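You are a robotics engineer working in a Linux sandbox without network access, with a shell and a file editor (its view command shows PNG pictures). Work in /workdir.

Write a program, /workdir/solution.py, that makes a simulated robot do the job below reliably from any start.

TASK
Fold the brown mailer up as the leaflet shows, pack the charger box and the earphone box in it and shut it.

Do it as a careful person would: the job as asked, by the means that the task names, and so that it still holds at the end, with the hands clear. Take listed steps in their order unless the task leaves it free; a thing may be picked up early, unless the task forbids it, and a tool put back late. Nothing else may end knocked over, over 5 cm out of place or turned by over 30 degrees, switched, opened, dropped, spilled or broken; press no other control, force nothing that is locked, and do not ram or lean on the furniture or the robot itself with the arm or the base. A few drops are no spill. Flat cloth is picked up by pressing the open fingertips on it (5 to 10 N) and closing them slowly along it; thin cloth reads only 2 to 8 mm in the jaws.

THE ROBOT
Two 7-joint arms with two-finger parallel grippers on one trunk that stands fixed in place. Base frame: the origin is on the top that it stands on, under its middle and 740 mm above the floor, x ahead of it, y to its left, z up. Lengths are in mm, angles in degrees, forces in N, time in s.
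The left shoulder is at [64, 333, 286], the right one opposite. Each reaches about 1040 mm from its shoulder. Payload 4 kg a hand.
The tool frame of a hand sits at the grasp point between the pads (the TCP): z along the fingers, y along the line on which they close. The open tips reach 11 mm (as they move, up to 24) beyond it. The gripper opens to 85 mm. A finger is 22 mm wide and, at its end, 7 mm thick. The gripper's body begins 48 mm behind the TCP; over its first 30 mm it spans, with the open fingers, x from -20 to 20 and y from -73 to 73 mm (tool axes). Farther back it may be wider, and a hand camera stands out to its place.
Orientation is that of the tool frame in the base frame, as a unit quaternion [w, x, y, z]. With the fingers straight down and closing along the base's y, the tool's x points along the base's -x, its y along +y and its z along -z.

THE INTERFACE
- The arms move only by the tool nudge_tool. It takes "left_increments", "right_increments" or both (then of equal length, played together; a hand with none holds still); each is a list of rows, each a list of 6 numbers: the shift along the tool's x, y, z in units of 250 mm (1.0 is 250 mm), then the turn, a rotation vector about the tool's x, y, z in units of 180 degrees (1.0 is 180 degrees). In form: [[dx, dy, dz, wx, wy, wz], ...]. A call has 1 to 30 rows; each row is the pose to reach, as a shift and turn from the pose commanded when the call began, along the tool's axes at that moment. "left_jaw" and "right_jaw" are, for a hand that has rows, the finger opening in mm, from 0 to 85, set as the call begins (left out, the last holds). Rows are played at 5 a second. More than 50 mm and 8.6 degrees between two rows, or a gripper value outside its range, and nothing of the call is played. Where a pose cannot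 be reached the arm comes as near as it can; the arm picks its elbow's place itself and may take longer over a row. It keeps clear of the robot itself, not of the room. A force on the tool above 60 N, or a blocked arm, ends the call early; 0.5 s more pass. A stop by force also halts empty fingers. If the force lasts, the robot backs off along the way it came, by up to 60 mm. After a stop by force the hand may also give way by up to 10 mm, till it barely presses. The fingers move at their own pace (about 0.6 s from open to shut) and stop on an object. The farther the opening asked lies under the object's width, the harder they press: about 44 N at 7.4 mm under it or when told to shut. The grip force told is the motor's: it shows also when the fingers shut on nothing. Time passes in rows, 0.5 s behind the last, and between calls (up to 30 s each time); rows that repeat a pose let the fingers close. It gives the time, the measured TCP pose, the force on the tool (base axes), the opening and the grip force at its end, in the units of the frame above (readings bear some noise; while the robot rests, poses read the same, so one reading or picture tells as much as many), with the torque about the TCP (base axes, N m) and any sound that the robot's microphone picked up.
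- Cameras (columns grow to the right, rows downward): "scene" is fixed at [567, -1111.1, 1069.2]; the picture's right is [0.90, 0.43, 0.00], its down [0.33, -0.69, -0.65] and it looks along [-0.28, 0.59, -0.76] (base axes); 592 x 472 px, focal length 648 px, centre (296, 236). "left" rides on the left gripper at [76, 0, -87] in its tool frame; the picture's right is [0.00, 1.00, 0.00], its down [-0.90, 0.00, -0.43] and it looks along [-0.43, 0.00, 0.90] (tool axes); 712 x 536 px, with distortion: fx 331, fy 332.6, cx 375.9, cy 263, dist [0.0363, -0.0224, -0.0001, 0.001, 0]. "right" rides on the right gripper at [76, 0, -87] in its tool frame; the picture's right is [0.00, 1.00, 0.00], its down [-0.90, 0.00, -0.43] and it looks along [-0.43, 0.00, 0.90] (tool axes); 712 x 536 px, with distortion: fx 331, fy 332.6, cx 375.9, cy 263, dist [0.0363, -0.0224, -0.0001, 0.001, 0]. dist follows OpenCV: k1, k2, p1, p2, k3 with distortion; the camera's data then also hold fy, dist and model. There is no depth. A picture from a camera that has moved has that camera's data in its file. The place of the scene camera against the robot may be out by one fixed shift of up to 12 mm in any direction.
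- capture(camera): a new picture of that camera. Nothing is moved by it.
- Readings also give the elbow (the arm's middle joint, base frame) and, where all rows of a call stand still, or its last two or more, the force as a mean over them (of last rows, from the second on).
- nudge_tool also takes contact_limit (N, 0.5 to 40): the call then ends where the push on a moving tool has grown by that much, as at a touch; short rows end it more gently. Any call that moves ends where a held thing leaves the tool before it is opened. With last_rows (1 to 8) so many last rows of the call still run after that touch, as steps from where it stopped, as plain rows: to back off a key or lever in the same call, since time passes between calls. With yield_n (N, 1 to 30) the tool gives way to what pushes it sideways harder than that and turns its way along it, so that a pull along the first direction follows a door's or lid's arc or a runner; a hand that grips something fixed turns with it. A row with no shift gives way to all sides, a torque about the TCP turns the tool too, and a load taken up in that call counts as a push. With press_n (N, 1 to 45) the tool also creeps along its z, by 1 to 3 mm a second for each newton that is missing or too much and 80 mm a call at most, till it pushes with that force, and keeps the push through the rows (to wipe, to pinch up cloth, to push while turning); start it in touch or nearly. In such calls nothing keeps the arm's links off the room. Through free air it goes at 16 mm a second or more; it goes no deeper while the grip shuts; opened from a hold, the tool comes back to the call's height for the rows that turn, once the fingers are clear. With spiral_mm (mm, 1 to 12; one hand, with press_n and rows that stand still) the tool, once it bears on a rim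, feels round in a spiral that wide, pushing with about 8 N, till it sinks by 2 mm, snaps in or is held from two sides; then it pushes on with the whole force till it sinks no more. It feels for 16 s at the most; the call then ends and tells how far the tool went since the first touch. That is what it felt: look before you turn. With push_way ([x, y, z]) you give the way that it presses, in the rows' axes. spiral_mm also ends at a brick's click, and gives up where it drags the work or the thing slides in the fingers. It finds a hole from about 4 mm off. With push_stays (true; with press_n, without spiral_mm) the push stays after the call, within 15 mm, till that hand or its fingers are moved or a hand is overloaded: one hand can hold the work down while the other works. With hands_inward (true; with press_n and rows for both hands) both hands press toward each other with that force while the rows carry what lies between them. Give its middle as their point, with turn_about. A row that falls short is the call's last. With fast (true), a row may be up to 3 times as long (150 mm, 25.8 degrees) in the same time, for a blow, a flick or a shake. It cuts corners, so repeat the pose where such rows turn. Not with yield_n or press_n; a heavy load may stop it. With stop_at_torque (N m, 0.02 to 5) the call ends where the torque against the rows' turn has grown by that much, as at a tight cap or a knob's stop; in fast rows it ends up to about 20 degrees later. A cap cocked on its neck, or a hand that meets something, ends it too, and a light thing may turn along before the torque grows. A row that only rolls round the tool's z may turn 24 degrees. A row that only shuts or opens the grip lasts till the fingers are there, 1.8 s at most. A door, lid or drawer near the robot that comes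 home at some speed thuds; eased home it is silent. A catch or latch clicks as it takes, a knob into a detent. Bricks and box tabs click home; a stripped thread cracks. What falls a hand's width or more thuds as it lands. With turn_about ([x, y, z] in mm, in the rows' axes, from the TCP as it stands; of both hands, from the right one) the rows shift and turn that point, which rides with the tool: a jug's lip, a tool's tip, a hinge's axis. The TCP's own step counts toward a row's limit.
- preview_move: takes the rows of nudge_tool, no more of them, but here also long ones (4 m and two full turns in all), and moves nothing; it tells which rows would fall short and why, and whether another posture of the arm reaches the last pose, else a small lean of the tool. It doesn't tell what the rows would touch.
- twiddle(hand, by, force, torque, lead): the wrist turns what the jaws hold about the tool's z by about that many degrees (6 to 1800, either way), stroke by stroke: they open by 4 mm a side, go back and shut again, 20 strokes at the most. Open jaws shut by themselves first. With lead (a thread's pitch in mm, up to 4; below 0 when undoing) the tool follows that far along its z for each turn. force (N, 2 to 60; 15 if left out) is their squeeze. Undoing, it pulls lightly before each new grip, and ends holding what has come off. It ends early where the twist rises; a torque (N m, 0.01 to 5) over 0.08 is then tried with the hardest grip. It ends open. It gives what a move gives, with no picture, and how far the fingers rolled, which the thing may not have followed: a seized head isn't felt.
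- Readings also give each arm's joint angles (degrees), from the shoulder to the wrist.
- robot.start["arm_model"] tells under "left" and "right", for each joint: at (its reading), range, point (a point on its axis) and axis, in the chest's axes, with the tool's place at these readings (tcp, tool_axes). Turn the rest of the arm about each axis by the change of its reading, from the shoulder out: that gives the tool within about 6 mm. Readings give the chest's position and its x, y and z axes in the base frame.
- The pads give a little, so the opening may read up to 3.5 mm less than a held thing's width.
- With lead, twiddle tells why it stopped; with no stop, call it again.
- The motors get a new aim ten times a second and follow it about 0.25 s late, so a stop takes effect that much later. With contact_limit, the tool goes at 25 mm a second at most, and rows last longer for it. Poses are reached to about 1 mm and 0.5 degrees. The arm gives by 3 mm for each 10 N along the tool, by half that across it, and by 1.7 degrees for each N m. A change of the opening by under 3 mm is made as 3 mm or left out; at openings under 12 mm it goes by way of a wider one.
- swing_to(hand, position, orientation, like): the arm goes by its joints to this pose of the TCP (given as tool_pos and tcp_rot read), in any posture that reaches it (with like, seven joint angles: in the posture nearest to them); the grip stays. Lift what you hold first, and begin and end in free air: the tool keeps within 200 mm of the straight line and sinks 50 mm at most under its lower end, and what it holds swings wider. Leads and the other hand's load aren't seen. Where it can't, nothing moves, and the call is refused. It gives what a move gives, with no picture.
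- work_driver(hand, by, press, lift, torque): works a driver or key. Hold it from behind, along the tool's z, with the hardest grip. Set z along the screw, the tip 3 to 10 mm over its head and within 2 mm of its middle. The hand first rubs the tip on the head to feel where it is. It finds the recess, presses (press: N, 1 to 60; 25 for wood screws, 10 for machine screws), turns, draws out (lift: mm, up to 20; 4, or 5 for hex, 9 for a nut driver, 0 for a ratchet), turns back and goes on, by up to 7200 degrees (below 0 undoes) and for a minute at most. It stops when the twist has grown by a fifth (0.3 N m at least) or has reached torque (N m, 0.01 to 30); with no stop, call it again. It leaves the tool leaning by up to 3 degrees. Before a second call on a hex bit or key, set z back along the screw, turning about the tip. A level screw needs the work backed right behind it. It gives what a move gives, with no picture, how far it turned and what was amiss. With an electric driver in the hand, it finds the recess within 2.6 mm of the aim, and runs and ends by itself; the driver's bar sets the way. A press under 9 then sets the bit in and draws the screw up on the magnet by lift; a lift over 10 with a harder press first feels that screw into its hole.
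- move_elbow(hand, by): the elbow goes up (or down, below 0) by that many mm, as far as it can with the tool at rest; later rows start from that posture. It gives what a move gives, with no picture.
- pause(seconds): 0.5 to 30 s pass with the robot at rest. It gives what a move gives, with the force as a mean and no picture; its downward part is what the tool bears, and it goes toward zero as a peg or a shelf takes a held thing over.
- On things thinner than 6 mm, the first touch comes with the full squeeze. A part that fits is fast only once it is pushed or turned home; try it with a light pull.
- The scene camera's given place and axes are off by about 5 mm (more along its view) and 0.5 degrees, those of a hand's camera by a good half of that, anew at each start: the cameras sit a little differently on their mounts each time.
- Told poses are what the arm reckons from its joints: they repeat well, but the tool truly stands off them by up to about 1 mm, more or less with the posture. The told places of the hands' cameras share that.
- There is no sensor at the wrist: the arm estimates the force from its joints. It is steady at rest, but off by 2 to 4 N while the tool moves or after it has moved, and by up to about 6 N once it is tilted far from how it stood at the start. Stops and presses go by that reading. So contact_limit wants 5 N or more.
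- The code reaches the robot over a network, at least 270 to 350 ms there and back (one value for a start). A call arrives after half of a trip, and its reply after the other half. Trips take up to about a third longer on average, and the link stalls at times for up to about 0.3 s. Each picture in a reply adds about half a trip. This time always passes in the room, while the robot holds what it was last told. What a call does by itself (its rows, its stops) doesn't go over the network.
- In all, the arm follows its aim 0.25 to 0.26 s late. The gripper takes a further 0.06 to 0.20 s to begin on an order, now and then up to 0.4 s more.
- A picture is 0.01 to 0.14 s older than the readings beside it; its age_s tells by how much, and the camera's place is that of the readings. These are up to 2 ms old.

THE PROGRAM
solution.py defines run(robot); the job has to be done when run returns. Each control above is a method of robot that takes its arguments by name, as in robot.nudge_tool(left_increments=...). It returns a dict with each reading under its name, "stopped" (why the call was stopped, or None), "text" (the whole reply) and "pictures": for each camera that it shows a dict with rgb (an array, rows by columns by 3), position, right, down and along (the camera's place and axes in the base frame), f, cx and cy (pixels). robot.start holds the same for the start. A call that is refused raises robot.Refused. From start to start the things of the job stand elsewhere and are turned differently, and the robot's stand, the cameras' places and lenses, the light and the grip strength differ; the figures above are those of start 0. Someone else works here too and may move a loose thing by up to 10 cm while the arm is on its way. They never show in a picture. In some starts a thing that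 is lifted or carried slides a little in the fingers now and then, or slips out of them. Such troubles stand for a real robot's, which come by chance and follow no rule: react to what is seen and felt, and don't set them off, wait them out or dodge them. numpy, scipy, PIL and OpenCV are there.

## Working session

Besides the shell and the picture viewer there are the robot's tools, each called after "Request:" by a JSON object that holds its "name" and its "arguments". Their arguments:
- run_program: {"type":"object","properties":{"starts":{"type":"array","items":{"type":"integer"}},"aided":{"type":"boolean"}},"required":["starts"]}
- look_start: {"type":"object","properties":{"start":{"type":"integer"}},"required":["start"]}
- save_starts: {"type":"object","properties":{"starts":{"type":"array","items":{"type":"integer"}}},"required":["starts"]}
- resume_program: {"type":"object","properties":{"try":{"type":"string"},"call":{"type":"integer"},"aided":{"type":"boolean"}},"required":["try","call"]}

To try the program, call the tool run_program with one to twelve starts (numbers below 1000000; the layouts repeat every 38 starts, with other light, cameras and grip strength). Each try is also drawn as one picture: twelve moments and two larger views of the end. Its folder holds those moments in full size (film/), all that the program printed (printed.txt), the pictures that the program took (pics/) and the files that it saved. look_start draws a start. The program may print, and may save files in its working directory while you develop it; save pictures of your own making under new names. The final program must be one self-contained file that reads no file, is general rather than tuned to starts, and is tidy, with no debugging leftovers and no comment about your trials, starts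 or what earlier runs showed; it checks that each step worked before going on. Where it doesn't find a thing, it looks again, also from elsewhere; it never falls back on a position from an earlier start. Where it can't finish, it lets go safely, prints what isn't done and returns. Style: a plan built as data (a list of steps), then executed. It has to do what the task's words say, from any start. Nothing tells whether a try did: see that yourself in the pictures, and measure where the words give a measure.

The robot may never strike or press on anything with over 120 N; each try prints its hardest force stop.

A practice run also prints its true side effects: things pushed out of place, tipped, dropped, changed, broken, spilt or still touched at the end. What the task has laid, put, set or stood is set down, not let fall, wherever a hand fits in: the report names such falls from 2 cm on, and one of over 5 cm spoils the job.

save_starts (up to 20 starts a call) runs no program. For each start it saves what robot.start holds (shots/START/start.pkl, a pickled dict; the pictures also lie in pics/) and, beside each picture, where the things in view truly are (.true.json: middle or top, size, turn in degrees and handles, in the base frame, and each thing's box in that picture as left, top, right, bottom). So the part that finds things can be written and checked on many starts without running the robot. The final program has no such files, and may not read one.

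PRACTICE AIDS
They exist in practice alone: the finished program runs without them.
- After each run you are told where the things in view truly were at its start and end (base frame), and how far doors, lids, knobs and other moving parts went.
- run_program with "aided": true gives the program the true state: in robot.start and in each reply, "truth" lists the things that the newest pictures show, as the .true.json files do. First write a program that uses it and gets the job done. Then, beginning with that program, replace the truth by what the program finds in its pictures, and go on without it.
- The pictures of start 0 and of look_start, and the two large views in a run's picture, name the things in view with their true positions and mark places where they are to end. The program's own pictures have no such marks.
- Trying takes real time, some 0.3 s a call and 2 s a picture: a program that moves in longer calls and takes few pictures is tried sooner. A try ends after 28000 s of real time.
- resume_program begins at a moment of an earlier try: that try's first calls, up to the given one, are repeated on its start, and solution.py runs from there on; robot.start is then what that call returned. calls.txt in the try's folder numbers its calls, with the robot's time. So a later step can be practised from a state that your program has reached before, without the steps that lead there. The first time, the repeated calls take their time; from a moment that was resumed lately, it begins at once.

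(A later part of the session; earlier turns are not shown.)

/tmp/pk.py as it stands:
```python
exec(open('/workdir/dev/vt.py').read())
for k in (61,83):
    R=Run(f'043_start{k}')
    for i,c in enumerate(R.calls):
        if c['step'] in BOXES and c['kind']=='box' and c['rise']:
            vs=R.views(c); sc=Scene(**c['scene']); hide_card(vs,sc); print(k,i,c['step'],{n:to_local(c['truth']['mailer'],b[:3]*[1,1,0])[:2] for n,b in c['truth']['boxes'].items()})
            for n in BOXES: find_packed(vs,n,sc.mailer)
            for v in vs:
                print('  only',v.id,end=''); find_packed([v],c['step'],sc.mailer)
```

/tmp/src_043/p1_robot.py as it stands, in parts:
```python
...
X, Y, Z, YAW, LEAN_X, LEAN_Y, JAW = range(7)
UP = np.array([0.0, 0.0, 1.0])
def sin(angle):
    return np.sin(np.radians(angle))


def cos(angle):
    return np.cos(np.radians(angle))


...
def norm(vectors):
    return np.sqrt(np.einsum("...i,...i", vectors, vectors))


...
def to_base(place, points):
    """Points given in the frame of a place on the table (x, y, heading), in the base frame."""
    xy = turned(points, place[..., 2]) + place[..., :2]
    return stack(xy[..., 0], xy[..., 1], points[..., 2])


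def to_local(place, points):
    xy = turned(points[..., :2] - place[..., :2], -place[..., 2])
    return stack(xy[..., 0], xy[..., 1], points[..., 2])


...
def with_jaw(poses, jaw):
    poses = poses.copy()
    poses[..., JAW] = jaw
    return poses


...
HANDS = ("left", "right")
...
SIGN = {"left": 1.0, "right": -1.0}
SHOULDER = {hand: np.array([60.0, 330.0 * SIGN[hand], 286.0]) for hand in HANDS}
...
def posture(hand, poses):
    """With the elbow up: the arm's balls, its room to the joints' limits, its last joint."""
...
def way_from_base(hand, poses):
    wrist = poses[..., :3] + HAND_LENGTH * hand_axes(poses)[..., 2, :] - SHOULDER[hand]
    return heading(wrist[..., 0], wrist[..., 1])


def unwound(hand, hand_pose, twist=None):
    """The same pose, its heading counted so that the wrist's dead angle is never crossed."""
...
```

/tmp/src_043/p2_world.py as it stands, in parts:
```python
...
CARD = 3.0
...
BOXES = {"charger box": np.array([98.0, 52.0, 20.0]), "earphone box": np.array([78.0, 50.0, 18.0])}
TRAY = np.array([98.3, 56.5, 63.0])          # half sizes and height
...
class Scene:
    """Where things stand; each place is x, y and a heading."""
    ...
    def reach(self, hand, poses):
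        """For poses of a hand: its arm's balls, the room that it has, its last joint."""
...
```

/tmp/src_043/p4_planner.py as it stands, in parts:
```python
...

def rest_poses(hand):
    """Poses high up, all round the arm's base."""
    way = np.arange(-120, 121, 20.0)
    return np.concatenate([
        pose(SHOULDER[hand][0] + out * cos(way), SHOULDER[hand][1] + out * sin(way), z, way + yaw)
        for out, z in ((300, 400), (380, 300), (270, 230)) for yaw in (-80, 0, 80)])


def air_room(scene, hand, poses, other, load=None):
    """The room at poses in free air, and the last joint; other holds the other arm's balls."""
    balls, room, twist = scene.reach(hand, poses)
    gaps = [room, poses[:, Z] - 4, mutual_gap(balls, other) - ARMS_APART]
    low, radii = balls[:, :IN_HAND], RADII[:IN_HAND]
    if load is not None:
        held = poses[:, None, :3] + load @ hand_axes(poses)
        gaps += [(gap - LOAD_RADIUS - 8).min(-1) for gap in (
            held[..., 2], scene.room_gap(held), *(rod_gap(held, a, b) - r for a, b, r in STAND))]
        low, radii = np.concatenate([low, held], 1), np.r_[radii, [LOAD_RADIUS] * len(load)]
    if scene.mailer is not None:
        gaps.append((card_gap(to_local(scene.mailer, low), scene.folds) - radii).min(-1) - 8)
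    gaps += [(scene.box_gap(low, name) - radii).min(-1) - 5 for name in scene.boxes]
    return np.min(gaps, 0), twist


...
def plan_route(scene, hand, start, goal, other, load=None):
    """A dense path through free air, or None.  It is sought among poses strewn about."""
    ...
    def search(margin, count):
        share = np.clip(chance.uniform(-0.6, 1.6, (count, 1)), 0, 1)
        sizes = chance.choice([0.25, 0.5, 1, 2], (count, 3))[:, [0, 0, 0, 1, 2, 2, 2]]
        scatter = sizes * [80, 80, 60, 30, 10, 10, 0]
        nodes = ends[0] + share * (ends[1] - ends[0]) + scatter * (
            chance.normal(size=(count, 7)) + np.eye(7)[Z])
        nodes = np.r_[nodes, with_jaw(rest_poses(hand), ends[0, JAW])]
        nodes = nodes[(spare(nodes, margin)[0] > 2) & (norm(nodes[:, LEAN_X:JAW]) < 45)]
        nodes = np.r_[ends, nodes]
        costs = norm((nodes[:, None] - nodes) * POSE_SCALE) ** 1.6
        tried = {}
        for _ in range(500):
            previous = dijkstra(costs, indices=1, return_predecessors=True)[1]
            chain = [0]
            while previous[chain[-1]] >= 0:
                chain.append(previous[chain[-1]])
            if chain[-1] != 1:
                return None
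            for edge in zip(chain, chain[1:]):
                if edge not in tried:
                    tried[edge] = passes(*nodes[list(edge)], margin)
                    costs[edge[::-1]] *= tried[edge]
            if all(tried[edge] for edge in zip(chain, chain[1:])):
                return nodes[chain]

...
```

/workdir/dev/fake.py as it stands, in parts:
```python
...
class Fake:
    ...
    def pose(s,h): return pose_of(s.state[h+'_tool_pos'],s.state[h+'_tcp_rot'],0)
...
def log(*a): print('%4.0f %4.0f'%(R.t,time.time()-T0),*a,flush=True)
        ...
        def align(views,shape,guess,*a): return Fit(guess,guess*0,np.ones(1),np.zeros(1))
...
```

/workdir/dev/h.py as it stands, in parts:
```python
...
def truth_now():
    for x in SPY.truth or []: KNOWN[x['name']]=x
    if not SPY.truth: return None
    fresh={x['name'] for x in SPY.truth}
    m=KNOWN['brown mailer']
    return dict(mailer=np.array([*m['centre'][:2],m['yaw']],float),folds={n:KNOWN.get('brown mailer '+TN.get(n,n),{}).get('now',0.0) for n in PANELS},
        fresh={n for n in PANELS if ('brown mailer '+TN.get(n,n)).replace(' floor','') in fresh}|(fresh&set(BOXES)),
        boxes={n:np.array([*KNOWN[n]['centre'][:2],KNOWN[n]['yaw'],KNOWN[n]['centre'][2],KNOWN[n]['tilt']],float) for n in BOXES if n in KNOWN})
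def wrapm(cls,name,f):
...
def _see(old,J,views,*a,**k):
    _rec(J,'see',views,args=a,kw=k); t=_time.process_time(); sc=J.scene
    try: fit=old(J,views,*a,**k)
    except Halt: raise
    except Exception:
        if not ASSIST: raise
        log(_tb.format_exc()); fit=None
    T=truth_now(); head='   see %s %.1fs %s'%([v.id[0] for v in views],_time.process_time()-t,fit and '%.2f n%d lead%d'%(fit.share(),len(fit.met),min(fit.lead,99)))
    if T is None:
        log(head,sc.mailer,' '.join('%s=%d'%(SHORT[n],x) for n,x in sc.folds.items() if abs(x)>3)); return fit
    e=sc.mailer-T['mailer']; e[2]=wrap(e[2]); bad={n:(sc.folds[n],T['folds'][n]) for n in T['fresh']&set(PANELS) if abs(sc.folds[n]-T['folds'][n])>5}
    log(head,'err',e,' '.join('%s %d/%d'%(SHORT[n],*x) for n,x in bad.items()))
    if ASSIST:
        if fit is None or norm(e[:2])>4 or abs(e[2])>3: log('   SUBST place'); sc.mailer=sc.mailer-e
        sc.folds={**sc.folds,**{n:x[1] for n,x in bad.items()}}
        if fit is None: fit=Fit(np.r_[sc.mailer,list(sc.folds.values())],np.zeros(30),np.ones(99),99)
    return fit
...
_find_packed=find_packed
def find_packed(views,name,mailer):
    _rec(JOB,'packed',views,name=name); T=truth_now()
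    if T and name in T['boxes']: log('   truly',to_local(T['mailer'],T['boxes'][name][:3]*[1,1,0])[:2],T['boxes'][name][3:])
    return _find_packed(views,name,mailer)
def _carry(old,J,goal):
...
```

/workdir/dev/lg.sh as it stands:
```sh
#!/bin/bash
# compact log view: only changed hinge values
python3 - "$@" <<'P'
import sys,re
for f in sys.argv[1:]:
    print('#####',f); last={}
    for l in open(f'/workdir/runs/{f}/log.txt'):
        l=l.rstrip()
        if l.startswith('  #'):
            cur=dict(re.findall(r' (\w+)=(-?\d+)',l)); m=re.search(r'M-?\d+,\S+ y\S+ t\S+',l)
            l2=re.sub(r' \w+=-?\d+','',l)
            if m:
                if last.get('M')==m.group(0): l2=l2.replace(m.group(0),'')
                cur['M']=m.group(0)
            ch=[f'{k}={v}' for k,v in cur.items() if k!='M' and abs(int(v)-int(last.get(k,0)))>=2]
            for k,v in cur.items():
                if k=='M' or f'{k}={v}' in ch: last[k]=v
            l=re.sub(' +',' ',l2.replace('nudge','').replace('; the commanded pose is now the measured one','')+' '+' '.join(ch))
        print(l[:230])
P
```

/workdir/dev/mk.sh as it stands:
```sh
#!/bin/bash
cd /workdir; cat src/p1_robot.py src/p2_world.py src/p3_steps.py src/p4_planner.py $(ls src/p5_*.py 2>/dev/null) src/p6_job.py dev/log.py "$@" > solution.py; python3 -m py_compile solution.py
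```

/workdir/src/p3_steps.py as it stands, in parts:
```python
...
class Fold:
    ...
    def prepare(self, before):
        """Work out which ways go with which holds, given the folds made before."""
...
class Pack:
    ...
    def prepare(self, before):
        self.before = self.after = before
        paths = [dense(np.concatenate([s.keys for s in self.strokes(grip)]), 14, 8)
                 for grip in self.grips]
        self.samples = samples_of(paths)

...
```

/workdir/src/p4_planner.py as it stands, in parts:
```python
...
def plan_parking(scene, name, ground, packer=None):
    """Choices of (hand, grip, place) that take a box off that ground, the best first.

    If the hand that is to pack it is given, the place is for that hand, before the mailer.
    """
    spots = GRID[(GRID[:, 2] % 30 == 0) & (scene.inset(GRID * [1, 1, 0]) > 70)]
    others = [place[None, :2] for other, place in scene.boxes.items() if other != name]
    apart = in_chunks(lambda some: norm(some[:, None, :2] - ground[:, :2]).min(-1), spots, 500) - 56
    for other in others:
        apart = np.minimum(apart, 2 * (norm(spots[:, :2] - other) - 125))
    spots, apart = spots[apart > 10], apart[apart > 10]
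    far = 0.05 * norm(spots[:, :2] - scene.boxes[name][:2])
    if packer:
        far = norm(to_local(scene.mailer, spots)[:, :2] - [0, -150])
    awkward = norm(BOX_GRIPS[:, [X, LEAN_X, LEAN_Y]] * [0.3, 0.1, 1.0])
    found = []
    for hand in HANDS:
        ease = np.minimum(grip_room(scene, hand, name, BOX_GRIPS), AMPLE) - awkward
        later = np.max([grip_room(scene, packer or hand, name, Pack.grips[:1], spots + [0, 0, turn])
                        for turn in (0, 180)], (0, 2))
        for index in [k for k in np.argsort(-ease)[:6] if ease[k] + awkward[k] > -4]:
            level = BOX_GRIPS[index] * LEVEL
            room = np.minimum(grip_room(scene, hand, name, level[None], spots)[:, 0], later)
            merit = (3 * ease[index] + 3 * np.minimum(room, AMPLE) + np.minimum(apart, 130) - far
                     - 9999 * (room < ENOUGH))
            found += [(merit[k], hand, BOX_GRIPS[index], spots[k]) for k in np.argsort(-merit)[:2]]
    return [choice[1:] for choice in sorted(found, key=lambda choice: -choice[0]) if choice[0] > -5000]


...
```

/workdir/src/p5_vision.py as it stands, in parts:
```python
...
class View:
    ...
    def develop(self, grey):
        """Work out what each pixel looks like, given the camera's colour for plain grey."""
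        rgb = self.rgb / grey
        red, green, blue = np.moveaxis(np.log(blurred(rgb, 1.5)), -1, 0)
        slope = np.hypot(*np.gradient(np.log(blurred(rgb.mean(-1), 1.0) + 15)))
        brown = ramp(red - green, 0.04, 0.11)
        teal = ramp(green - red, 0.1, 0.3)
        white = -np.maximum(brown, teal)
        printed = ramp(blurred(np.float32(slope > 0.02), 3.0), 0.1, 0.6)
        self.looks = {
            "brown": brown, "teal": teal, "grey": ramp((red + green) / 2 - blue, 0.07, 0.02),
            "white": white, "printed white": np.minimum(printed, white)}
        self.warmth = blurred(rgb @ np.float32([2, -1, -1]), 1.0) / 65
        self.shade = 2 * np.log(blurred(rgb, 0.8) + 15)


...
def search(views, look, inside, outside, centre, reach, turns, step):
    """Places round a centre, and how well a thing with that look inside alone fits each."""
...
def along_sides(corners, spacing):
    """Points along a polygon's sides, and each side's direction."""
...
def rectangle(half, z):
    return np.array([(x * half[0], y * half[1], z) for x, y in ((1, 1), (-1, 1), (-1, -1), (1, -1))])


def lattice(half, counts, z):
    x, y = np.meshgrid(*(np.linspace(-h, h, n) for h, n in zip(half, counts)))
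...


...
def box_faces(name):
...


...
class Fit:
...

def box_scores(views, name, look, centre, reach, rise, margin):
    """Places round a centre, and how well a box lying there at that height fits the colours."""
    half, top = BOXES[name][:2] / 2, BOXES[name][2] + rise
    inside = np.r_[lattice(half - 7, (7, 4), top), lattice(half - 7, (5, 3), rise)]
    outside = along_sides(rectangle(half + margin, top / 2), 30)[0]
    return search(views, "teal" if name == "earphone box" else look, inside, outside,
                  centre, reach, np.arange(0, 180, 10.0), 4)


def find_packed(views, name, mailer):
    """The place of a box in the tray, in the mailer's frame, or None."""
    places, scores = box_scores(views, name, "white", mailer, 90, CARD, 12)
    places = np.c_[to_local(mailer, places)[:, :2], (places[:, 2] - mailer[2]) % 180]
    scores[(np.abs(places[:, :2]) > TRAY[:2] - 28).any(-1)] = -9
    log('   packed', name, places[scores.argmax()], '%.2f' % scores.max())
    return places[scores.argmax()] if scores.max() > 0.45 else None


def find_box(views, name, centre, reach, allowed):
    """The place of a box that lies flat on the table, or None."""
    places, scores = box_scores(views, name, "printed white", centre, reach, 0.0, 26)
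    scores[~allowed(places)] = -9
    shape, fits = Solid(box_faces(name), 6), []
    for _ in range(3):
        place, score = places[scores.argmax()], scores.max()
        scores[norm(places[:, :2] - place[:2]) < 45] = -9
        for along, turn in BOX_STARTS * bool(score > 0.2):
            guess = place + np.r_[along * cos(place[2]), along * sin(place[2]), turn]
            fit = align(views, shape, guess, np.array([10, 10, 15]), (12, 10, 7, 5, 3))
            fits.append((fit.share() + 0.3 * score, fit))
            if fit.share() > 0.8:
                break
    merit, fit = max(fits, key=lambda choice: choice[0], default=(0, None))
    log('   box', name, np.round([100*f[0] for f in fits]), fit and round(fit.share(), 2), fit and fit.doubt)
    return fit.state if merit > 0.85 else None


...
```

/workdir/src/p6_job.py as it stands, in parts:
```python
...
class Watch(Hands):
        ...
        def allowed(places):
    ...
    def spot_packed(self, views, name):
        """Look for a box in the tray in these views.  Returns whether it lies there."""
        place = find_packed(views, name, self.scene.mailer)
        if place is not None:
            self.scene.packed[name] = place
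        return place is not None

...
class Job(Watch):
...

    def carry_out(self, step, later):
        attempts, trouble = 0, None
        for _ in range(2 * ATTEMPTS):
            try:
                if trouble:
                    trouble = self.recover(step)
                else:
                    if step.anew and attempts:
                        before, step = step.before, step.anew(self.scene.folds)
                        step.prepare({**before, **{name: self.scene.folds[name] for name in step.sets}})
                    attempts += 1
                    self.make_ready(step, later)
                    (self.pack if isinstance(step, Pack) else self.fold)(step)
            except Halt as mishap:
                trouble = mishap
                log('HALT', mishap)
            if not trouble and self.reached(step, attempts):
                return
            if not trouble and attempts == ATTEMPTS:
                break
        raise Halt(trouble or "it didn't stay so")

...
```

```bash
cd /workdir; python3 - <<'E'
s=open('src/p5_vision.py').read()
def rep(a,b,n=1):
    global s
    assert s.count(a)==n,(a,s.count(a)); s=s.replace(a,b)
a=s.index('def box_scores('); b=s.index('    scores[~allowed(places)] = -9')
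s=s[:a]+'''def find_packed(views, name, mailer):
    """The place of a box in the tray, in the mailer's frame, or None."""
    look = "teal" if name == "earphone box" else "white"
    top = lattice(BOXES[name][:2] / 2 - 3, (9, 5), BOXES[name][2] + CARD)
    places, scores = search(views, look, top, top[:0], mailer, 90, np.arange(0, 180, 10.0), 4)
    places = np.c_[to_local(mailer, places)[:, :2], places[:, 2] - mailer[2]]
    scores[(np.abs(to_base(places[:, None], top)[..., :2]) > TRAY[:2]).any((1, 2))] = -9
    log('   packed', name, places[scores.argmax()], '%.2f' % scores.max())
    return places[scores.argmax()] if scores.max() > 0.25 else None


def find_box(views, name, centre, reach, allowed):
    """The place of a box that lies flat on the table, or None."""
    half, top = BOXES[name][:2] / 2, BOXES[name][2]
    look = "teal" if name == "earphone box" else "printed white"
    inside = np.r_[lattice(half - 7, (7, 4), top), lattice(half - 7, (5, 3), 0)]
    places, scores = search(views, look, inside, along_sides(rectangle(half + 26, top / 2), 30)[0],
                            centre, reach, np.arange(0, 180, 10.0), 4)
'''+s[b:]
open('src/p5_vision.py','w').write(s)
E
python3 /tmp/pk.py; for k in /tmp/dry/*.txt; do echo "$k: $(grep 'HALT\|Stopped\|Error\|!! room' $k | cut -c1-110 | sort | uniq -c | head -3 | tr '\n' '|')"; done | grep -v ": $"; sed -n '/earphone box$/,$p' /tmp/dry/35.txt | cut -c1-170 | head -30; ps aux | grep fake.py | head -2
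```

```text
61 41 charger box {'charger box': array([46. ,  3.1]), 'earphone box': array([-843.8, -230.5])}
   packed charger box [44.6  3.5 91. ] 0.75
   packed earphone box [-72.  -19.9  91. ] -0.50
  only (377, 'scene')   packed charger box [-52.1   1.3 -59. ] 0.00
  only (378, 'right')   packed charger box [44.6  3.5 91. ] 0.75
61 46 earphone box {'charger box': array([46. ,  3.1]), 'earphone box': array([-25.7,   7.9])}
   packed charger box [48.   5.5 91. ] 0.75
   packed earphone box [-24.7  17.8  91. ] 0.12
  only (399, 'scene')   packed earphone box [-58.3  11.6 -59. ] 0.00
  only (400, 'right')   packed earphone box [-24.7  17.8  91. ] 0.12
83 37 charger box {'charger box': array([47.8,  4.7]), 'earphone box': array([-442.1,  -73.8])}
   packed charger box [ 45.1   6.6 270.5] 0.72
   packed earphone box [ 76.  -20.1 270.5] -0.43
  only (345, 'scene')   packed charger box [ 50.1  -0.8 260.5] 0.03
  only (346, 'left')   packed charger box [ 45.1   6.6 270.5] 0.72
83 42 earphone box {'charger box': array([47.8,  4.7]), 'earphone box': array([-23.4,   5.4])}
   packed charger box [ 45.2   6.3 270.1] 0.69
   packed earphone box [-24.8   5.  270.1] 0.18
  only (365, 'scene')   packed earphone box [-43.2  -2.9 360.1] 0.04
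  only (366, 'right')   packed earphone box [-24.4 -18.3 270.1] 0.23
/tmp/dry/10.txt:       1 TypeError: Fit.__init__() takes 4 positional arguments but 5 were given|
/tmp/dry/17.txt:       1  682  154 HALT the earphone box couldn't be taken where it lay|
/tmp/dry/18.txt:       1  327  103    !! room left -14.858468805433303 [ 251.2 -441.6   33.7  -75.   -11.    41.1    0. ]|
/tmp/dry/3.txt:       1  713  294 HALT the earphone box couldn't be taken where it lay|
/tmp/dry/34.txt:       1  738  127 HALT the earphone box couldn't be taken where it lay|
/tmp/dry/35.txt:       1  307  111    !! room left -14.858468805433303 [ 251.2 -441.6   33.7  -75.   -11.    41.1    0. ]|      1  695  156 HALT there is no clear way for the left hand|      1  696  178 HALT there is no clear way for the left hand|
/tmp/dry/8.txt:       1 TypeError: Fit.__init__() missing 1 required positional argument: 'telling'|
/tmp/dry/9.txt:       1 TypeError: Fit.__init__() missing 1 required positional argument: 'telling'|
 651  136 == earphone box
 651  136  room [-572.4 -582.3 -560.5 -429.6 -421.5 -439.8 -132.7 -147.4 -114.6   30.    29.    28. ]
 677  136    in hand [0. 0. 0. 0. 0. 0. 0.] [0. 0. 0. 0. 0. 0. 0.] 0.0
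 677  136  work
 694  136    view right [ 443.3 -271.7  171.9  150.    21.2   21.2   58. ] 6s
 695  136 == shut
 695  136  room 24.0 right hold [50.  68.4 42.  90.  19.  32.9  0. ] way [ 41.5  57.4 196.6 180.  -14.    8.   60. ]
 695  156    no route left [-130.   659.1  300.   200.     0.     0.     0. ] [ 240.3 -248.5   97.2  180.   -32.9   19.     0. ] other [ 443.3 -271.7  171.9  150.    21.2
 695  156 HALT there is no clear way for the left hand
 695  156    view right [ 443.3 -271.7  171.9  150.    21.2   21.2   58. ] 0s
 696  157  room 24.0 right hold [50.  68.4 42.  90.  19.  32.9  0. ] way [ 41.5  57.4 196.6 180.  -14.    8.   60. ]
 696  178    no route left [-130.   659.1  300.   200.     0.     0.     0. ] [ 240.3 -248.5   97.2  180.   -32.9   19.     0. ] other [ 443.3 -271.7  171.9  150.    21.2
 696  178 HALT there is no clear way for the left hand
 696  178    view right [ 443.3 -271.7  171.9  150.    21.2   21.2   58. ] 0s
 697  179  room 24.0 right hold [50.  68.4 42.  90.  19.  32.9  0. ] way [ 41.5  57.4 196.6 180.  -14.    8.   60. ]
 697  198    no route left [-130.   659.1  300.   200.     0.     0.     0. ] [ 240.3 -248.5   97.2  180.   -32.9   19.     0. ] other [ 443.3 -271.7  171.9  150.    21.2
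 697  198 HALT there is no clear way for the left hand
 697  199    view right [ 443.3 -271.7  171.9  150.    21.2   21.2   58. ] 0s
 698  199  room 24.0 right hold [50.  68.4 42.  90.  19.  32.9  0. ] way [ 41.5  57.4 196.6 180.  -14.    8.   60. ]
 698  219    no route left [-130.   659.1  300.   200.     0.     0.     0. ] [ 240.3 -248.5   97.2  180.   -32.9   19.     0. ] other [ 443.3 -271.7  171.9  150.    21.2
 698  219 HALT there is no clear way for the left hand
 698  219    view right [ 443.3 -271.7  171.9  150.    21.2   21.2   58. ] 0s
 700  220  room 24.0 right hold [50.  68.4 42.  90.  19.  32.9  0. ] way [ 41.5  57.4 196.6 180.  -14.    8.   60. ]
 700  239    no route left [-130.   659.1  300.   200.     0.     0.     0. ] [ 240.3 -248.5   97.2  180.   -32.9   19.     0. ] other [ 443.3 -271.7  171.9  150.    21.2
 700  239 HALT there is no clear way for the left hand
 700  239    view right [ 443.3 -271.7  171.9  150.    21.2   21.2   58. ] 0s
Stopped: it didn't stay so.  Not done: shut
 709  239 END calls 222 pics 86
agent     9441  0.0  0.0   7696  3272 ?        S    09:04   0:00 timeout 3000 nice -n 19 python3 dev/fake.py 14 blind
```

```bash
cd /workdir; pkill -f dryall.sh; pkill -f fake.py; python3 - <<'E'
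s=open('src/p5_vision.py').read()
def rep(a,b,n=1):
    global s
    assert s.count(a)==n,(a,s.count(a)); s=s.replace(a,b)
rep('''def find_packed(views, name, mailer):
    """The place of a box in the tray, in the mailer's frame, or None."""
    look = "teal" if name == "earphone box" else "white"
''','''def find_packed(views, name, mailer, others):
    """The place of a box in the tray, beside those others, in the mailer's frame, or None."""
''')
rep("search(views, look, top, top[:0], mailer, 90,",'search(views, "not brown", top, top[:0], mailer, 90,')
rep('''    log('   packed', name,''','''    for other in others:
        scores[norm(places[:, :2] - other[:2]) < 48] = -9
    log('   packed', name,''')
rep('''        white = -np.maximum(brown, teal)
''','')
rep('''"white": white, "printed white": np.minimum(printed, white)}''','''"not brown": -brown, "printed white": np.minimum(printed, -np.maximum(brown, teal))}''')
open('src/p5_vision.py','w').write(s)
s=open('src/p6_job.py').read()
rep("find_packed(views, name, self.scene.mailer)","find_packed(views, name, self.scene.mailer, self.scene.packed.values())")
open('src/p6_job.py','w').write(s)
s=open('dev/h.py').read()
rep("def find_packed(views,name,mailer):","def find_packed(views,name,mailer,others):"); rep("_find_packed(views,name,mailer)","_find_packed(views,name,mailer,others)")
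open('dev/h.py','w').write(s)
s=open('/tmp/pk.py').read()
s=s[:s.index("            for n in BOXES")]+"""            o=[] if c['step']=='charger box' else [np.array([46,4,90])]
            find_packed(vs,c['step'],sc.mailer,o); find_packed(vs,'earphone box',sc.mailer,[np.array([46,4,90])])
"""
open('/tmp/pk.py','w').write(s)
E
python3 /tmp/pk.py; cat /tmp/dryall.sh; cat dev/fake.py | sed -n 60,135p; grep -B4 -A2 '!! room' /tmp/dry/18.txt | cut -c1-170
```

```text
61 41 charger box {'charger box': array([46. ,  3.1]), 'earphone box': array([-843.8, -230.5])}
   packed charger box [44.6  3.5 91. ] 0.76
   packed earphone box [  5.5 -24.7  11. ] -0.19
61 46 earphone box {'charger box': array([46. ,  3.1]), 'earphone box': array([-25.7,   7.9])}
   packed earphone box [-24.    8.9  91. ] 0.77
   packed earphone box [-24.    8.9  91. ] 0.77
83 37 charger box {'charger box': array([47.8,  4.7]), 'earphone box': array([-442.1,  -73.8])}
   packed charger box [ 45.1   6.6 270.5] 0.72
   packed earphone box [ -0.1  32.2 360.5] -0.08
83 42 earphone box {'charger box': array([47.8,  4.7]), 'earphone box': array([-23.4,   5.4])}
   packed earphone box [-21.3   3.  270.1] 0.80
   packed earphone box [-21.3   3.  270.1] 0.80
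#!/bin/bash
cd /workdir; export OMP_NUM_THREADS=1 OPENBLAS_NUM_THREADS=1
for k in "$@"; do timeout 3000 nice -n 19 python3 dev/fake.py $k blind > /tmp/dry/$k.txt 2>&1; done
        im=np.tile(np.float32([120,115,80]),(H,W,1)); zb=np.full((H,W),1e9,np.float32); v=View(c,P,np.zeros((0,4)),{c:np.zeros(6)})
        def poly(Q,col,tex=False):
            Q=np.float32(Q); n=np.cross(Q[1]-Q[0],Q[2]-Q[1]); n/=norm(n); sl=np.s_[:,:]
            if ((Q-o)@A[2]).min()>30:
                px=v.project(along_sides(Q,40)[0].tolist()+Q.tolist()+0*o if 0 else np.r_[along_sides(Q,40)[0],Q])[0]; lo=np.maximum(px.min(0)-6,0).astype(int); hi=np.maximum(px.max(0)+6,0).astype(int); sl=np.s_[lo[1]:hi[1],lo[0]:hi[0]]
            d=D[sl]; t=((Q[0]-o)@n)/(d@n+1e-9); X_=o+t[...,None]*d; ok=(t>0)&(t<zb[sl])
            for a,b in zip(Q,np.roll(Q,-1,0)): ok&=(X_-a)@np.cross(n,b-a)>=-1e-3
            m=n*np.sign((o-Q[0])@n); cc=np.float32(col)*(.72+.28*(m@[.45,.3,.84]))*np.ones(ok.shape+(1,),np.float32)
            if tex: cc*=1-.3*(np.sin((X_-Q[0])@(Q[1]-Q[0])/norm(Q[1]-Q[0])*.8)>.3)[...,None]*(norm(X_-Q.mean(0))<30)[...,None]
            im[sl][ok]=cc[ok]; zb[sl][ok]=t[ok]
        w=s.w; poly(to_base(w.table,rectangle(TABLE,0)),[120,120,122]); poly(to_base(w.leaflet,board((-1,1),(0,265))[[0,1,3,2]]),[200,200,200])
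        for x in(-.64,0,.64):
            for z in(42,120,196): poly(to_base(w.leaflet,board((x-.15,x+.15),(z-20,z+20))[[0,1,3,2]]-[0,1,0]),[170,135,90])
        for n,(M,sh) in panel_frames(w.folds).items():
            if n:
                O=PANELS[n].outline; O=O[ConvexHull(O[:,:2]).vertices]
                for dz in(-1.4,1.4): poly(to_base(w.mailer,(O+dz*UP)@M.T+sh),[170,130,85])
        for n,(b,z) in s.box.items():
            for k,f in enumerate(box_faces(n,z)):
                if s.inhand and s.inhand[1]==n: ax,og=Held(n,s.pose(s.inhand[0])).frame(s.inhand[2]); f=f@ax+og
                else: f=to_base(w.mailer,to_base(b,f)) if z else to_base(b,f)
                poly(f,[40,130,130] if n[0]=='e' else [215,215,215],k==0)
        P['rgb']=np.uint8(np.clip(blurred(im,.7),0,255)); s.lastpics=(s.lastpics+[P['rgb']])[-6:]; return P
T0=time.time()
def log(*a): print('%4.0f %4.0f'%(R.t,time.time()-T0),*a,flush=True)
def wrapm(cls,name,f):
    old=getattr(cls,name); setattr(cls,name,lambda self,*a,**k:f(old,self,*a,**k))
def _drag(old,J,*a):
    J.take_hold(*a[:2]); R.dragging=True
    try: old(J,*a)
    finally: R.dragging=False
wrapm(Hands,'drag',_drag)
def _shove(old,J,st): h=old(J,st); R.w.mailer=R.w.mailer+st*.45; return h
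wrapm(Hands,'shove',_shove)
def _fold(old,J,step): J.step=step; old(J,step); J.step=None
wrapm(Job,'fold',_fold)
def _strike(old,J,*a):
    old(J,*a)
    if getattr(J,'step',None): R.w.folds={**R.w.folds,**J.step.sets}
wrapm(Hands,'strike',_strike)
def _see(old,J,views,*a):
    if not R.render:
        J.scene.mailer,J.scene.folds=R.w.mailer.copy(),dict(R.w.folds); return Fit(np.r_[R.w.mailer,list(R.w.folds.values())],np.zeros(30),np.ones(1),np.ones(1))
    t=time.time(); fit=old(J,views,*a)
    e={n:int(J.scene.folds[n]-R.w.folds[n]) for n in PANELS if abs(J.scene.folds[n]-R.w.folds[n])>4}
    log('   see',len(views),'%.1fs'%(time.time()-t),fit and '%.2f'%fit.share(),J.scene.mailer-R.w.mailer,e); return fit
wrapm(Watch,'see_mailer',_see)
def _vf(old,J,h,*a):
    t=R.t; p=old(J,h,*a); log('   view',h,p,'%.0fs'%(R.t-t)); return p
wrapm(Watch,'view_from',_vf)
def _tr(old,J,hand,goal,load=None):
    try: old(J,hand,goal,load)
    except Halt:
        log('   no route',hand,J.arms.told[hand],goal,'other',J.arms.told[OTHER[hand]],'mailer',J.scene.mailer,air_room(J.scene,hand,np.array([J.arms.told[hand],goal]),J.body(OTHER[hand]),load))
        pickle.dump((J.scene.__dict__,hand,J.arms.told,goal,load),open(f'/tmp/noroute_{sys.argv[1]}.pkl','wb')); raise
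wrapm(Hands,'travel',_tr)
if __name__=='__main__':
    R=Fake(int(sys.argv[1]),len(sys.argv)<3)
    if not R.render:
        def survey(J):
            sc=J.scene; a=J.arms; sc.table,sc.leaflet,sc.mailer=R.w.table,R.w.leaflet,R.w.mailer.copy(); sc.boxes={n:b.copy() for n,(b,z) in R.box.items()}
            a.play({h:a.path(h,[with_jaw(shifted(a.told[h],z=330-a.told[h][Z]),85),SURVEY[0]*[1,SIGN[h],1,SIGN[h],1,1,1],SURVEY[1]*[1,SIGN[h],1,SIGN[h],1,1,1]]) for h in HANDS})
        Watch.survey=survey
        def find_box(views,name,centre,reach,allowed,rise=0):
            b,z=R.box[name]
            return None if bool(z)!=bool(rise) else np.r_[to_base(R.w.mailer,b*[1,1,0])[:2],b[2]+R.w.mailer[2]] if z else b.copy()
        def align(views,shape,guess,*a): return Fit(guess,guess*0,np.ones(1),np.zeros(1))
    _outlook=outlook
    def outlook(sc,steps):
        f=f'/tmp/outlook_{sys.argv[1]}.pkl'
        if not os.path.exists(f): pickle.dump(_outlook(sc,steps),open(f,'wb'))
        return pickle.load(open(f,'rb'))
    try: run(R)
    finally:
        log('END calls',R.n,'pics',R.pics)
        if R.render: cv2.imwrite('/tmp/v.png',np.vstack([np.hstack([cv2.resize(i,(356,268)) for i in R.lastpics[j:j+3]]) for j in(0,3)])[:,:,::-1])
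 298  103    view right [ 315.2 -620.1  135.2   -0.    21.2  -21.2    0. ] 4s
 300  103 == right side
 300  103  room 10.8 right hold [-52.  -56.5  26.    0.  -36.   -0.   34. ] way [120.  47. 128. -90.  28.   0.   0.]
 315  103  work
 327  103    !! room left -14.858468805433303 [ 251.2 -441.6   33.7  -75.   -11.    41.1    0. ]
 380  104    view right [ 337.4 -596.9  142.8 -150.   -21.2  -21.2    0. ] 2s
 381  104 == left back ear
```

```bash
cd /workdir; python3 - <<'E'
s=open('dev/fake.py').read()
def rep(a,b,n=1):
    global s
    assert s.count(a)==n,(a,s.count(a)); s=s.replace(a,b)
rep("np.zeros(30),np.ones(1),np.ones(1))","np.zeros(30),np.ones(99),99)")
rep("return Fit(guess,guess*0,np.ones(1),np.zeros(1))","return Fit(guess,guess*0,np.zeros(1))")
rep("for k,f in enumerate(box_faces(n,z)):","for k,f in enumerate(np.array(box_faces(n))+z*UP):")
rep("        def align(views","        def find_packed(views,name,mailer,others):\n            b,z=R.box[name]; return b if z else None\n        def align(views")
open('dev/fake.py','w').write(s)
E
dev/lg.sh 043_start83 | sed -n '/== right side/,/== left back/p' | cut -c1-150 | head -24; grep -c "out of reach" runs/043_start*/log.txt;  grep "out of reach" runs/043_start*/log.txt | grep -v move_ | cut -c1-200 | head; python3 - <<'E'
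exec(open('/workdir/dev/vt.py').read())
d,hand,told,goal,load=pickle.load(open('/tmp/noroute_35.pkl','rb')); sc=Scene(**d); print(sc.table,sc.leaflet,sc.mailer,told,goal)
ASIDE = {hand: posture(hand, pose(150, 700 * SIGN[hand], 300, 0))[0] for hand in HANDS}
g=unwound(hand,goal); print(g,air_room(sc,hand,np.array([told[hand],g]),ASIDE['right']))
R=rest_poses(hand); r,t=air_room(sc,hand,R,ASIDE['right']); print(r.reshape(9,-1)); print(t.reshape(9,-1))
for k in np.flatnonzero(r>5):
    if R[k,2]==400: print(R[k],plan_route(sc,hand,told[hand],R[k],ASIDE['right']) is not None,plan_route(sc,hand,R[k],goal,ASIDE['right']) is not None)
E
```

```text
== right side
   at call 167
 room 10.4 right hold [-52.  -56.5  26.    0.  -36.   -0.   34. ] way [120.  47. 128. -90.  28.   0.   0.]
 #168 416s L1 g34.1 l[0 1 0] r[1 0 -2] F=86
 #169 418s L6 g34.1 l[-1 1 0] r[1 0 -2] 
 #170 419s L1 g34.1 l[-1 0 0] r[1 0 -2] left hand out of reach, approached as far as the arm can: row 1 (row 1: the arm would meet the robot's body; s
 #171 421s L5 g34.1 l[0 1 -1] r[1 0 -2] lag[-1.4 -0. 0.3] 
 #172 423s L1 g2.9 l[-2 1 -1] r[1 0 -3] M305,-405,2 y-60 t0 F=89
 #173 424s R3 g0.0 l[-1 2 0] r[0 0 -3] M304,-405,2 y-60 t0 
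   see [174, 175, 176] 2.2s 0.47 err [-0.2 -0.1  0.2]
 work
 #177 431s R10 g0.0 l[-1 1 0] r[1 0 -2] 
 #178 433s R6 g0.0 l[-2 1 1] r[1 0 -1] M303,-406,3 y-60 t2 B=92 F=91 Lid=6 Rw=6
 #179 435s pause l[-2 1 1] r[2 0 -1] 
 #180 437s R10 g0.0 l[0 1 0] r[2 0 -2] M304,-405,2 y-60 t0 B=87 F=89 Lid=1 Rw=1
 #181 440s R8 g0.0 l[-1 1 1] r[1 1 -2] B=85
 #182 442s L4 g2.9 l[-1 0 -1] r[1 1 -2] M304,-405,14 y-60 t6 Lo=5
 #183 444s R6 g0.0 l[-2 3 0] r[2 -2 -1] M302,-403,13 y-60 t6 Ri=2 Ro=3 Rt=2
 #184 445s L4 g2.9 l[-2 3 0] r[0 -1 -1] M304,-405,2 y-60 t0 Ri=6 Ro=11 Rt=7
 #185 452s R29 g0.0 l[0 0 0] r[-1 0 1] lag[ 1.3 -0.7 0.4] Ri=53 Ro=90 Rt=93
 #186 456s pause l[-1 0 1] r[0 0 1] Ro=88
 #187 459s R11 g0.0 l[0 0 0] r[2 1 -2] Ri=27 Ro=43 Rt=51
 #188 462s R12 g0.0 l[0 0 0] r[2 0 -2] 
 #189 464s R6 g0.0 l[-4 0 -1] r[5 2 -2] M299,-408,4 y-62 t3 B=91 F=92
runs/043_start61/log.txt:22
runs/043_start83/log.txt:17
runs/043_start83/log.txt:  #137 346s nudge L20 g34.1 l[-2 0 0] r[0 1 -1] M304,-406,2 y-61 t0 B=88 F=86 Lbe=-14 Lfe=-10 Lid=1 Rfe=-10 T=43   left hand out of reach, approached as far as the arm can: ro
runs/043_start83/log.txt:  #170 419s nudge L1 g34.1 l[-1 0 0] r[1 0 -2] M305,-406,2 y-60 t0 F=86 Lbe=-14 Lfe=-10 Rbe=88 Rfe=88   left hand out of reach, approached as far as the arm can: row 1 (row 1:
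runs/043_start83/log.txt:  #206 498s nudge L6 g34.1 l[0 0 -1] r[0 0 -1] M304,-405,2 y-60 t0 F=90 Lbe=-14 Lfe=-10 Rbe=89 Rfe=89 Ri=86 Ro=89 Rt=93   left hand out of reach, approached as far as the arm 
[ 365.7 -226.   -45.3] [ 551.  -112.7  -31.5] [ 360. -320.   90.] {'left': array([-130. ,  659.1,  300. ,  200. ,    0. ,    0. ,    0. ]), 'right': array([ 443.3, -271.7,  171.9,  150. ,   21.2,   21.2,   58. ])} [ 240.3 -248.5   97.2  180.   -32.9   19.     0. ]
[ 240.3 -248.5   97.2 -180.   -32.9   19.     0. ] (array([37.4, 12. ]), array([-80. ,  37.8]))
[[ -62.6  -56.7   37.7   37.7   37.7    9.   -73.4 -138.6 -166.1 -165.3 -132.7  -72.6   15.1]
 [ -62.6  -56.7   37.7   37.7   37.7   -4.4 -101.4 -174.6 -208.  -195.7 -139.2  -53.    37.7]
 [ -62.6  -56.7   37.7   37.7   37.7  -34.9 -108.  -155.  -166.3 -156.4 -108.   -28.8   37.7]
 [ -77.8  -50.3   45.7   72.1   58.3  -25.2 -130.3 -211.3 -245.9 -242.5 -198.  -118.1   -5.2]
 [ -77.8  -50.3   45.7   72.1   59.   -38.7 -158.3 -247.4 -287.8 -272.9 -204.5  -98.4   36.6]
 [ -77.8  -50.3   45.7   72.1   55.6  -69.1 -164.9 -227.7 -246.  -233.6 -173.3  -74.2   37.4]
 [  12.7   -3.7   48.1  101.7  101.7   21.9  -52.1 -111.3 -136.2 -136.4 -108.2  -55.5   22.7]
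 [ -21.5    2.4   80.1  101.7   97.     8.4  -80.1 -147.4 -178.1 -166.8 -114.8  -35.9   64.4]
 [  -3.6   10.3   80.1  101.7   65.8  -22.   -86.6 -127.8 -136.4 -127.5  -83.6  -11.7   65.2]]
[[ 80.  80.  80.  80.  80.  80.  80.  80.  80.  80.  80.  80.  80.]
 [ -0.   0.   0.  -0.   0.  -0.   0.   0.  -0.   0.  -0.   0.   0.]
 [-80. -80. -80. -80. -80. -80. -80. -80. -80. -80. -80. -80. -80.]
 [ 80.  80.  80.  80.  80.  80.  80.  80.  80.  80.  80.  80.  80.]
 [  0.   0.   0.  -0.  -0.   0.   0.   0.  -0.   0.  -0.   0.  -0.]
 [-80. -80. -80. -80. -80. -80. -80. -80. -80. -80. -80. -80. -80.]
 [ 80.  80.  80.  80.  80.  80.  80.  80.  80.  80.  80.  80.  80.]
 [ -0.   0.   0.   0.   0.   0.   0.   0.   0.   0.  -0.   0.   0.]
 [-80. -80. -80. -80. -80. -80. -80. -80. -80. -80. -80. -80. -80.]]
[ 112.1   34.6  400.  -160.     0.     0.     0. ] False True
[ 210.    70.2  400.  -140.     0.     0.     0. ] False True
[ 289.8  137.2  400.  -120.     0.     0.     0. ] True True
[ 341.9  227.4  400.  -100.     0.     0.     0. ] True True
[-90.  589.8 400.   40.    0.    0.    0. ] True False
[112.1  34.6 400.  -80.    0.    0.    0. ] False True
[210.   70.2 400.  -60.    0.    0.    0. ] False True
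[289.8 137.2 400.  -40.    0.    0.    0. ] True True
[-90.  589.8 400.  120.    0.    0.    0. ] True False
[112.1  34.6 400.    0.    0.    0.    0. ] False True
[210.   70.2 400.   20.    0.    0.    0. ] False True
[289.8 137.2 400.   40.    0.    0.    0. ] True True
[-90.  589.8 400.  200.    0.    0.    0. ] True False
```

```bash
cd /workdir; python3 - <<'E'
s=open('src/p4_planner.py').read()
def rep(a,b,n=1):
    global s
    assert s.count(a)==n,(a,s.count(a)); s=s.replace(a,b)
rep('''def rest_poses(hand):
    """Poses high up, all round the arm's base."""
    way = np.arange(-120, 121, 20.0)
    return np.concatenate([
        pose(SHOULDER[hand][0] + out * cos(way), SHOULDER[hand][1] + out * sin(way), z, way + yaw)
        for out, z in ((300, 400), (380, 300), (270, 230)) for yaw in (-80, 0, 80)])
''','''RESTS = (300, 400, 0), (380, 300, 0), (270, 230, 0)         # how far out, how high, the lean
FLYOVERS = (320, 490, 20), (420, 530, 35)


def ring_poses(hand, rings):
    """Poses high up, all round the arm's base, with the fingers pointing down and outward."""
    way = np.arange(-120, 121, 20.0)
    x, y, _ = SHOULDER[hand]
    return np.concatenate([pose(x + out * cos(way), y + out * sin(way), z, way + yaw, -lean, way)
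                           for out, z, lean in rings for yaw in (-80, 0, 80)])
''')
rep("with_jaw(rest_poses(hand), ends[0, JAW])","with_jaw(ring_poses(hand, RESTS + FLYOVERS), ends[0, JAW])")
open('src/p4_planner.py','w').write(s)
s=open('src/p6_job.py').read()
rep("rest_poses(hand)","ring_poses(hand, RESTS)")
rep('''                    if step.anew and attempts:
                        before, step = step.before, step.anew(self.scene.folds)
                        step.prepare({**before, **{name: self.scene.folds[name] for name in step.sets}})
''','''                    step = self.renewed(step) if attempts else step
''')
rep('''    def carry_out(self''','''    def renewed(self, step):
        """The step, made again if a failed attempt has left its panels elsewhere."""
        if step.anew:
            folds = {**step.before, **{name: self.scene.folds[name] for name in step.sets}}
            if max(abs(folds[name] - step.before[name]) for name in step.sets) > 6:
                step = step.anew(folds)
                step.prepare(folds)
        return step

    def carry_out(self''')
open('src/p6_job.py','w').write(s)
E
python3 - <<'E'
exec(open('/workdir/dev/vt.py').read())
d,hand,told,goal,load=pickle.load(open('/tmp/noroute_35.pkl','rb')); sc=Scene(**d)
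ASIDE = {hand: posture(hand, pose(150, 700 * SIGN[hand], 300, 0))[0] for hand in HANDS}
R=ring_poses(hand,FLYOVERS); r,t=air_room(sc,hand,R,ASIDE['right']); print(r.reshape(6,-1)[[1,4]])
t=time.time(); r=plan_route(sc,hand,told[hand],goal,ASIDE['right']); print(time.time()-t,r[::4])
E
sed -n '/== left back ear/,+1p' runs/043_start83/log.txt >/dev/null; grep "out of reach" runs/043_start83/log.txt | grep -v move_ | sed 's/.*left hand out/left hand out/' | cut -c1-330
```

```text
[[ -65.6  -60.8   41.6   48.    48.    12.3  -80.7 -150.5 -181.6 -170.1 -117.6  -30.3   48. ]
 [ -82.7  -65.7   45.6   79.7   79.7  -22.  -124.9 -207.  -243.5 -230.  -168.3  -70.8   40.3]]
left hand out of reach, approached as far as the arm can: row 19 (row 19: the arm would meet the robot's body; short by 7.0 mm and 5.0 degrees)
left hand out of reach, approached as far as the arm can: row 1 (row 1: the arm would meet the robot's body; short by 3.0 mm and 0.0 degrees)
left hand out of reach, approached as far as the arm can: row 6 (row 6: the arm would meet the robot's body; short by 7.0 mm and 0.0 degrees)Traceback (most recent call last):
  File "<stdin>", line 5, in <module>
TypeError: 'NoneType' object is not subscriptable
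```

```bash
cd /workdir; python3 - <<'E'
s=open('src/p4_planner.py').read()
def rep(a,b,n=1):
    global s
    assert s.count(a)==n,(a,s.count(a)); s=s.replace(a,b)
a=s.index('RESTS = (300'); b=s.index('def air_room(')
s=s[:a]+'''def rest_poses(scene, hand, start):
    """Poses high up round the arm's base, as far round as the arm can swing from that start."""
    way = np.arange(-120, 121, 20.0)
    x, y, _ = SHOULDER[hand]
    poses = np.array([pose(x + out * cos(way), y + out * sin(way), z, way + yaw, jaw=start[JAW])
                      for out, z in ((300, 400), (380, 300), (270, 230)) for yaw in (-80, 0, 80)])
    bars = np.cumsum(scene.reach(hand, poses)[1].max(0) < -30)
    here = np.abs(way - way_from_base(hand, start)).argmin()
    return poses[:, np.abs(bars - bars[here]) <= 1].reshape(-1, 7)


'''+s[b:]
rep("with_jaw(ring_poses(hand, RESTS + FLYOVERS), ends[0, JAW])","rest_poses(scene, hand, ends[0])")
open('src/p4_planner.py','w').write(s)
s=open('src/p6_job.py').read()
rep("with_jaw(ring_poses(hand, RESTS), self.arms.told[hand][JAW])","rest_poses(self.scene, hand, self.arms.told[hand])")
open('src/p6_job.py','w').write(s)
E
export OMP_NUM_THREADS=1 OPENBLAS_NUM_THREADS=1; timeout 550 python3 dev/fake.py 35 blind > /tmp/dry/35.txt 2>&1; grep 'HALT\|Stopped\|Error\|!! room\|folded, packed\|END' /tmp/dry/35.txt | cut -c1-150; dev/mk.sh dev/h.py; free -m
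```

```text
 307   24    !! room left -14.858468805433303 [ 251.2 -441.6   33.7  -75.   -11.    41.1    0. ]
The mailer is folded, packed and shut.
 750   31 END calls 232 pics 81
               total        used        free      shared  buff/cache   available
Mem:            3984         328        3415          13         465        3656
Swap:              0           0           0
```

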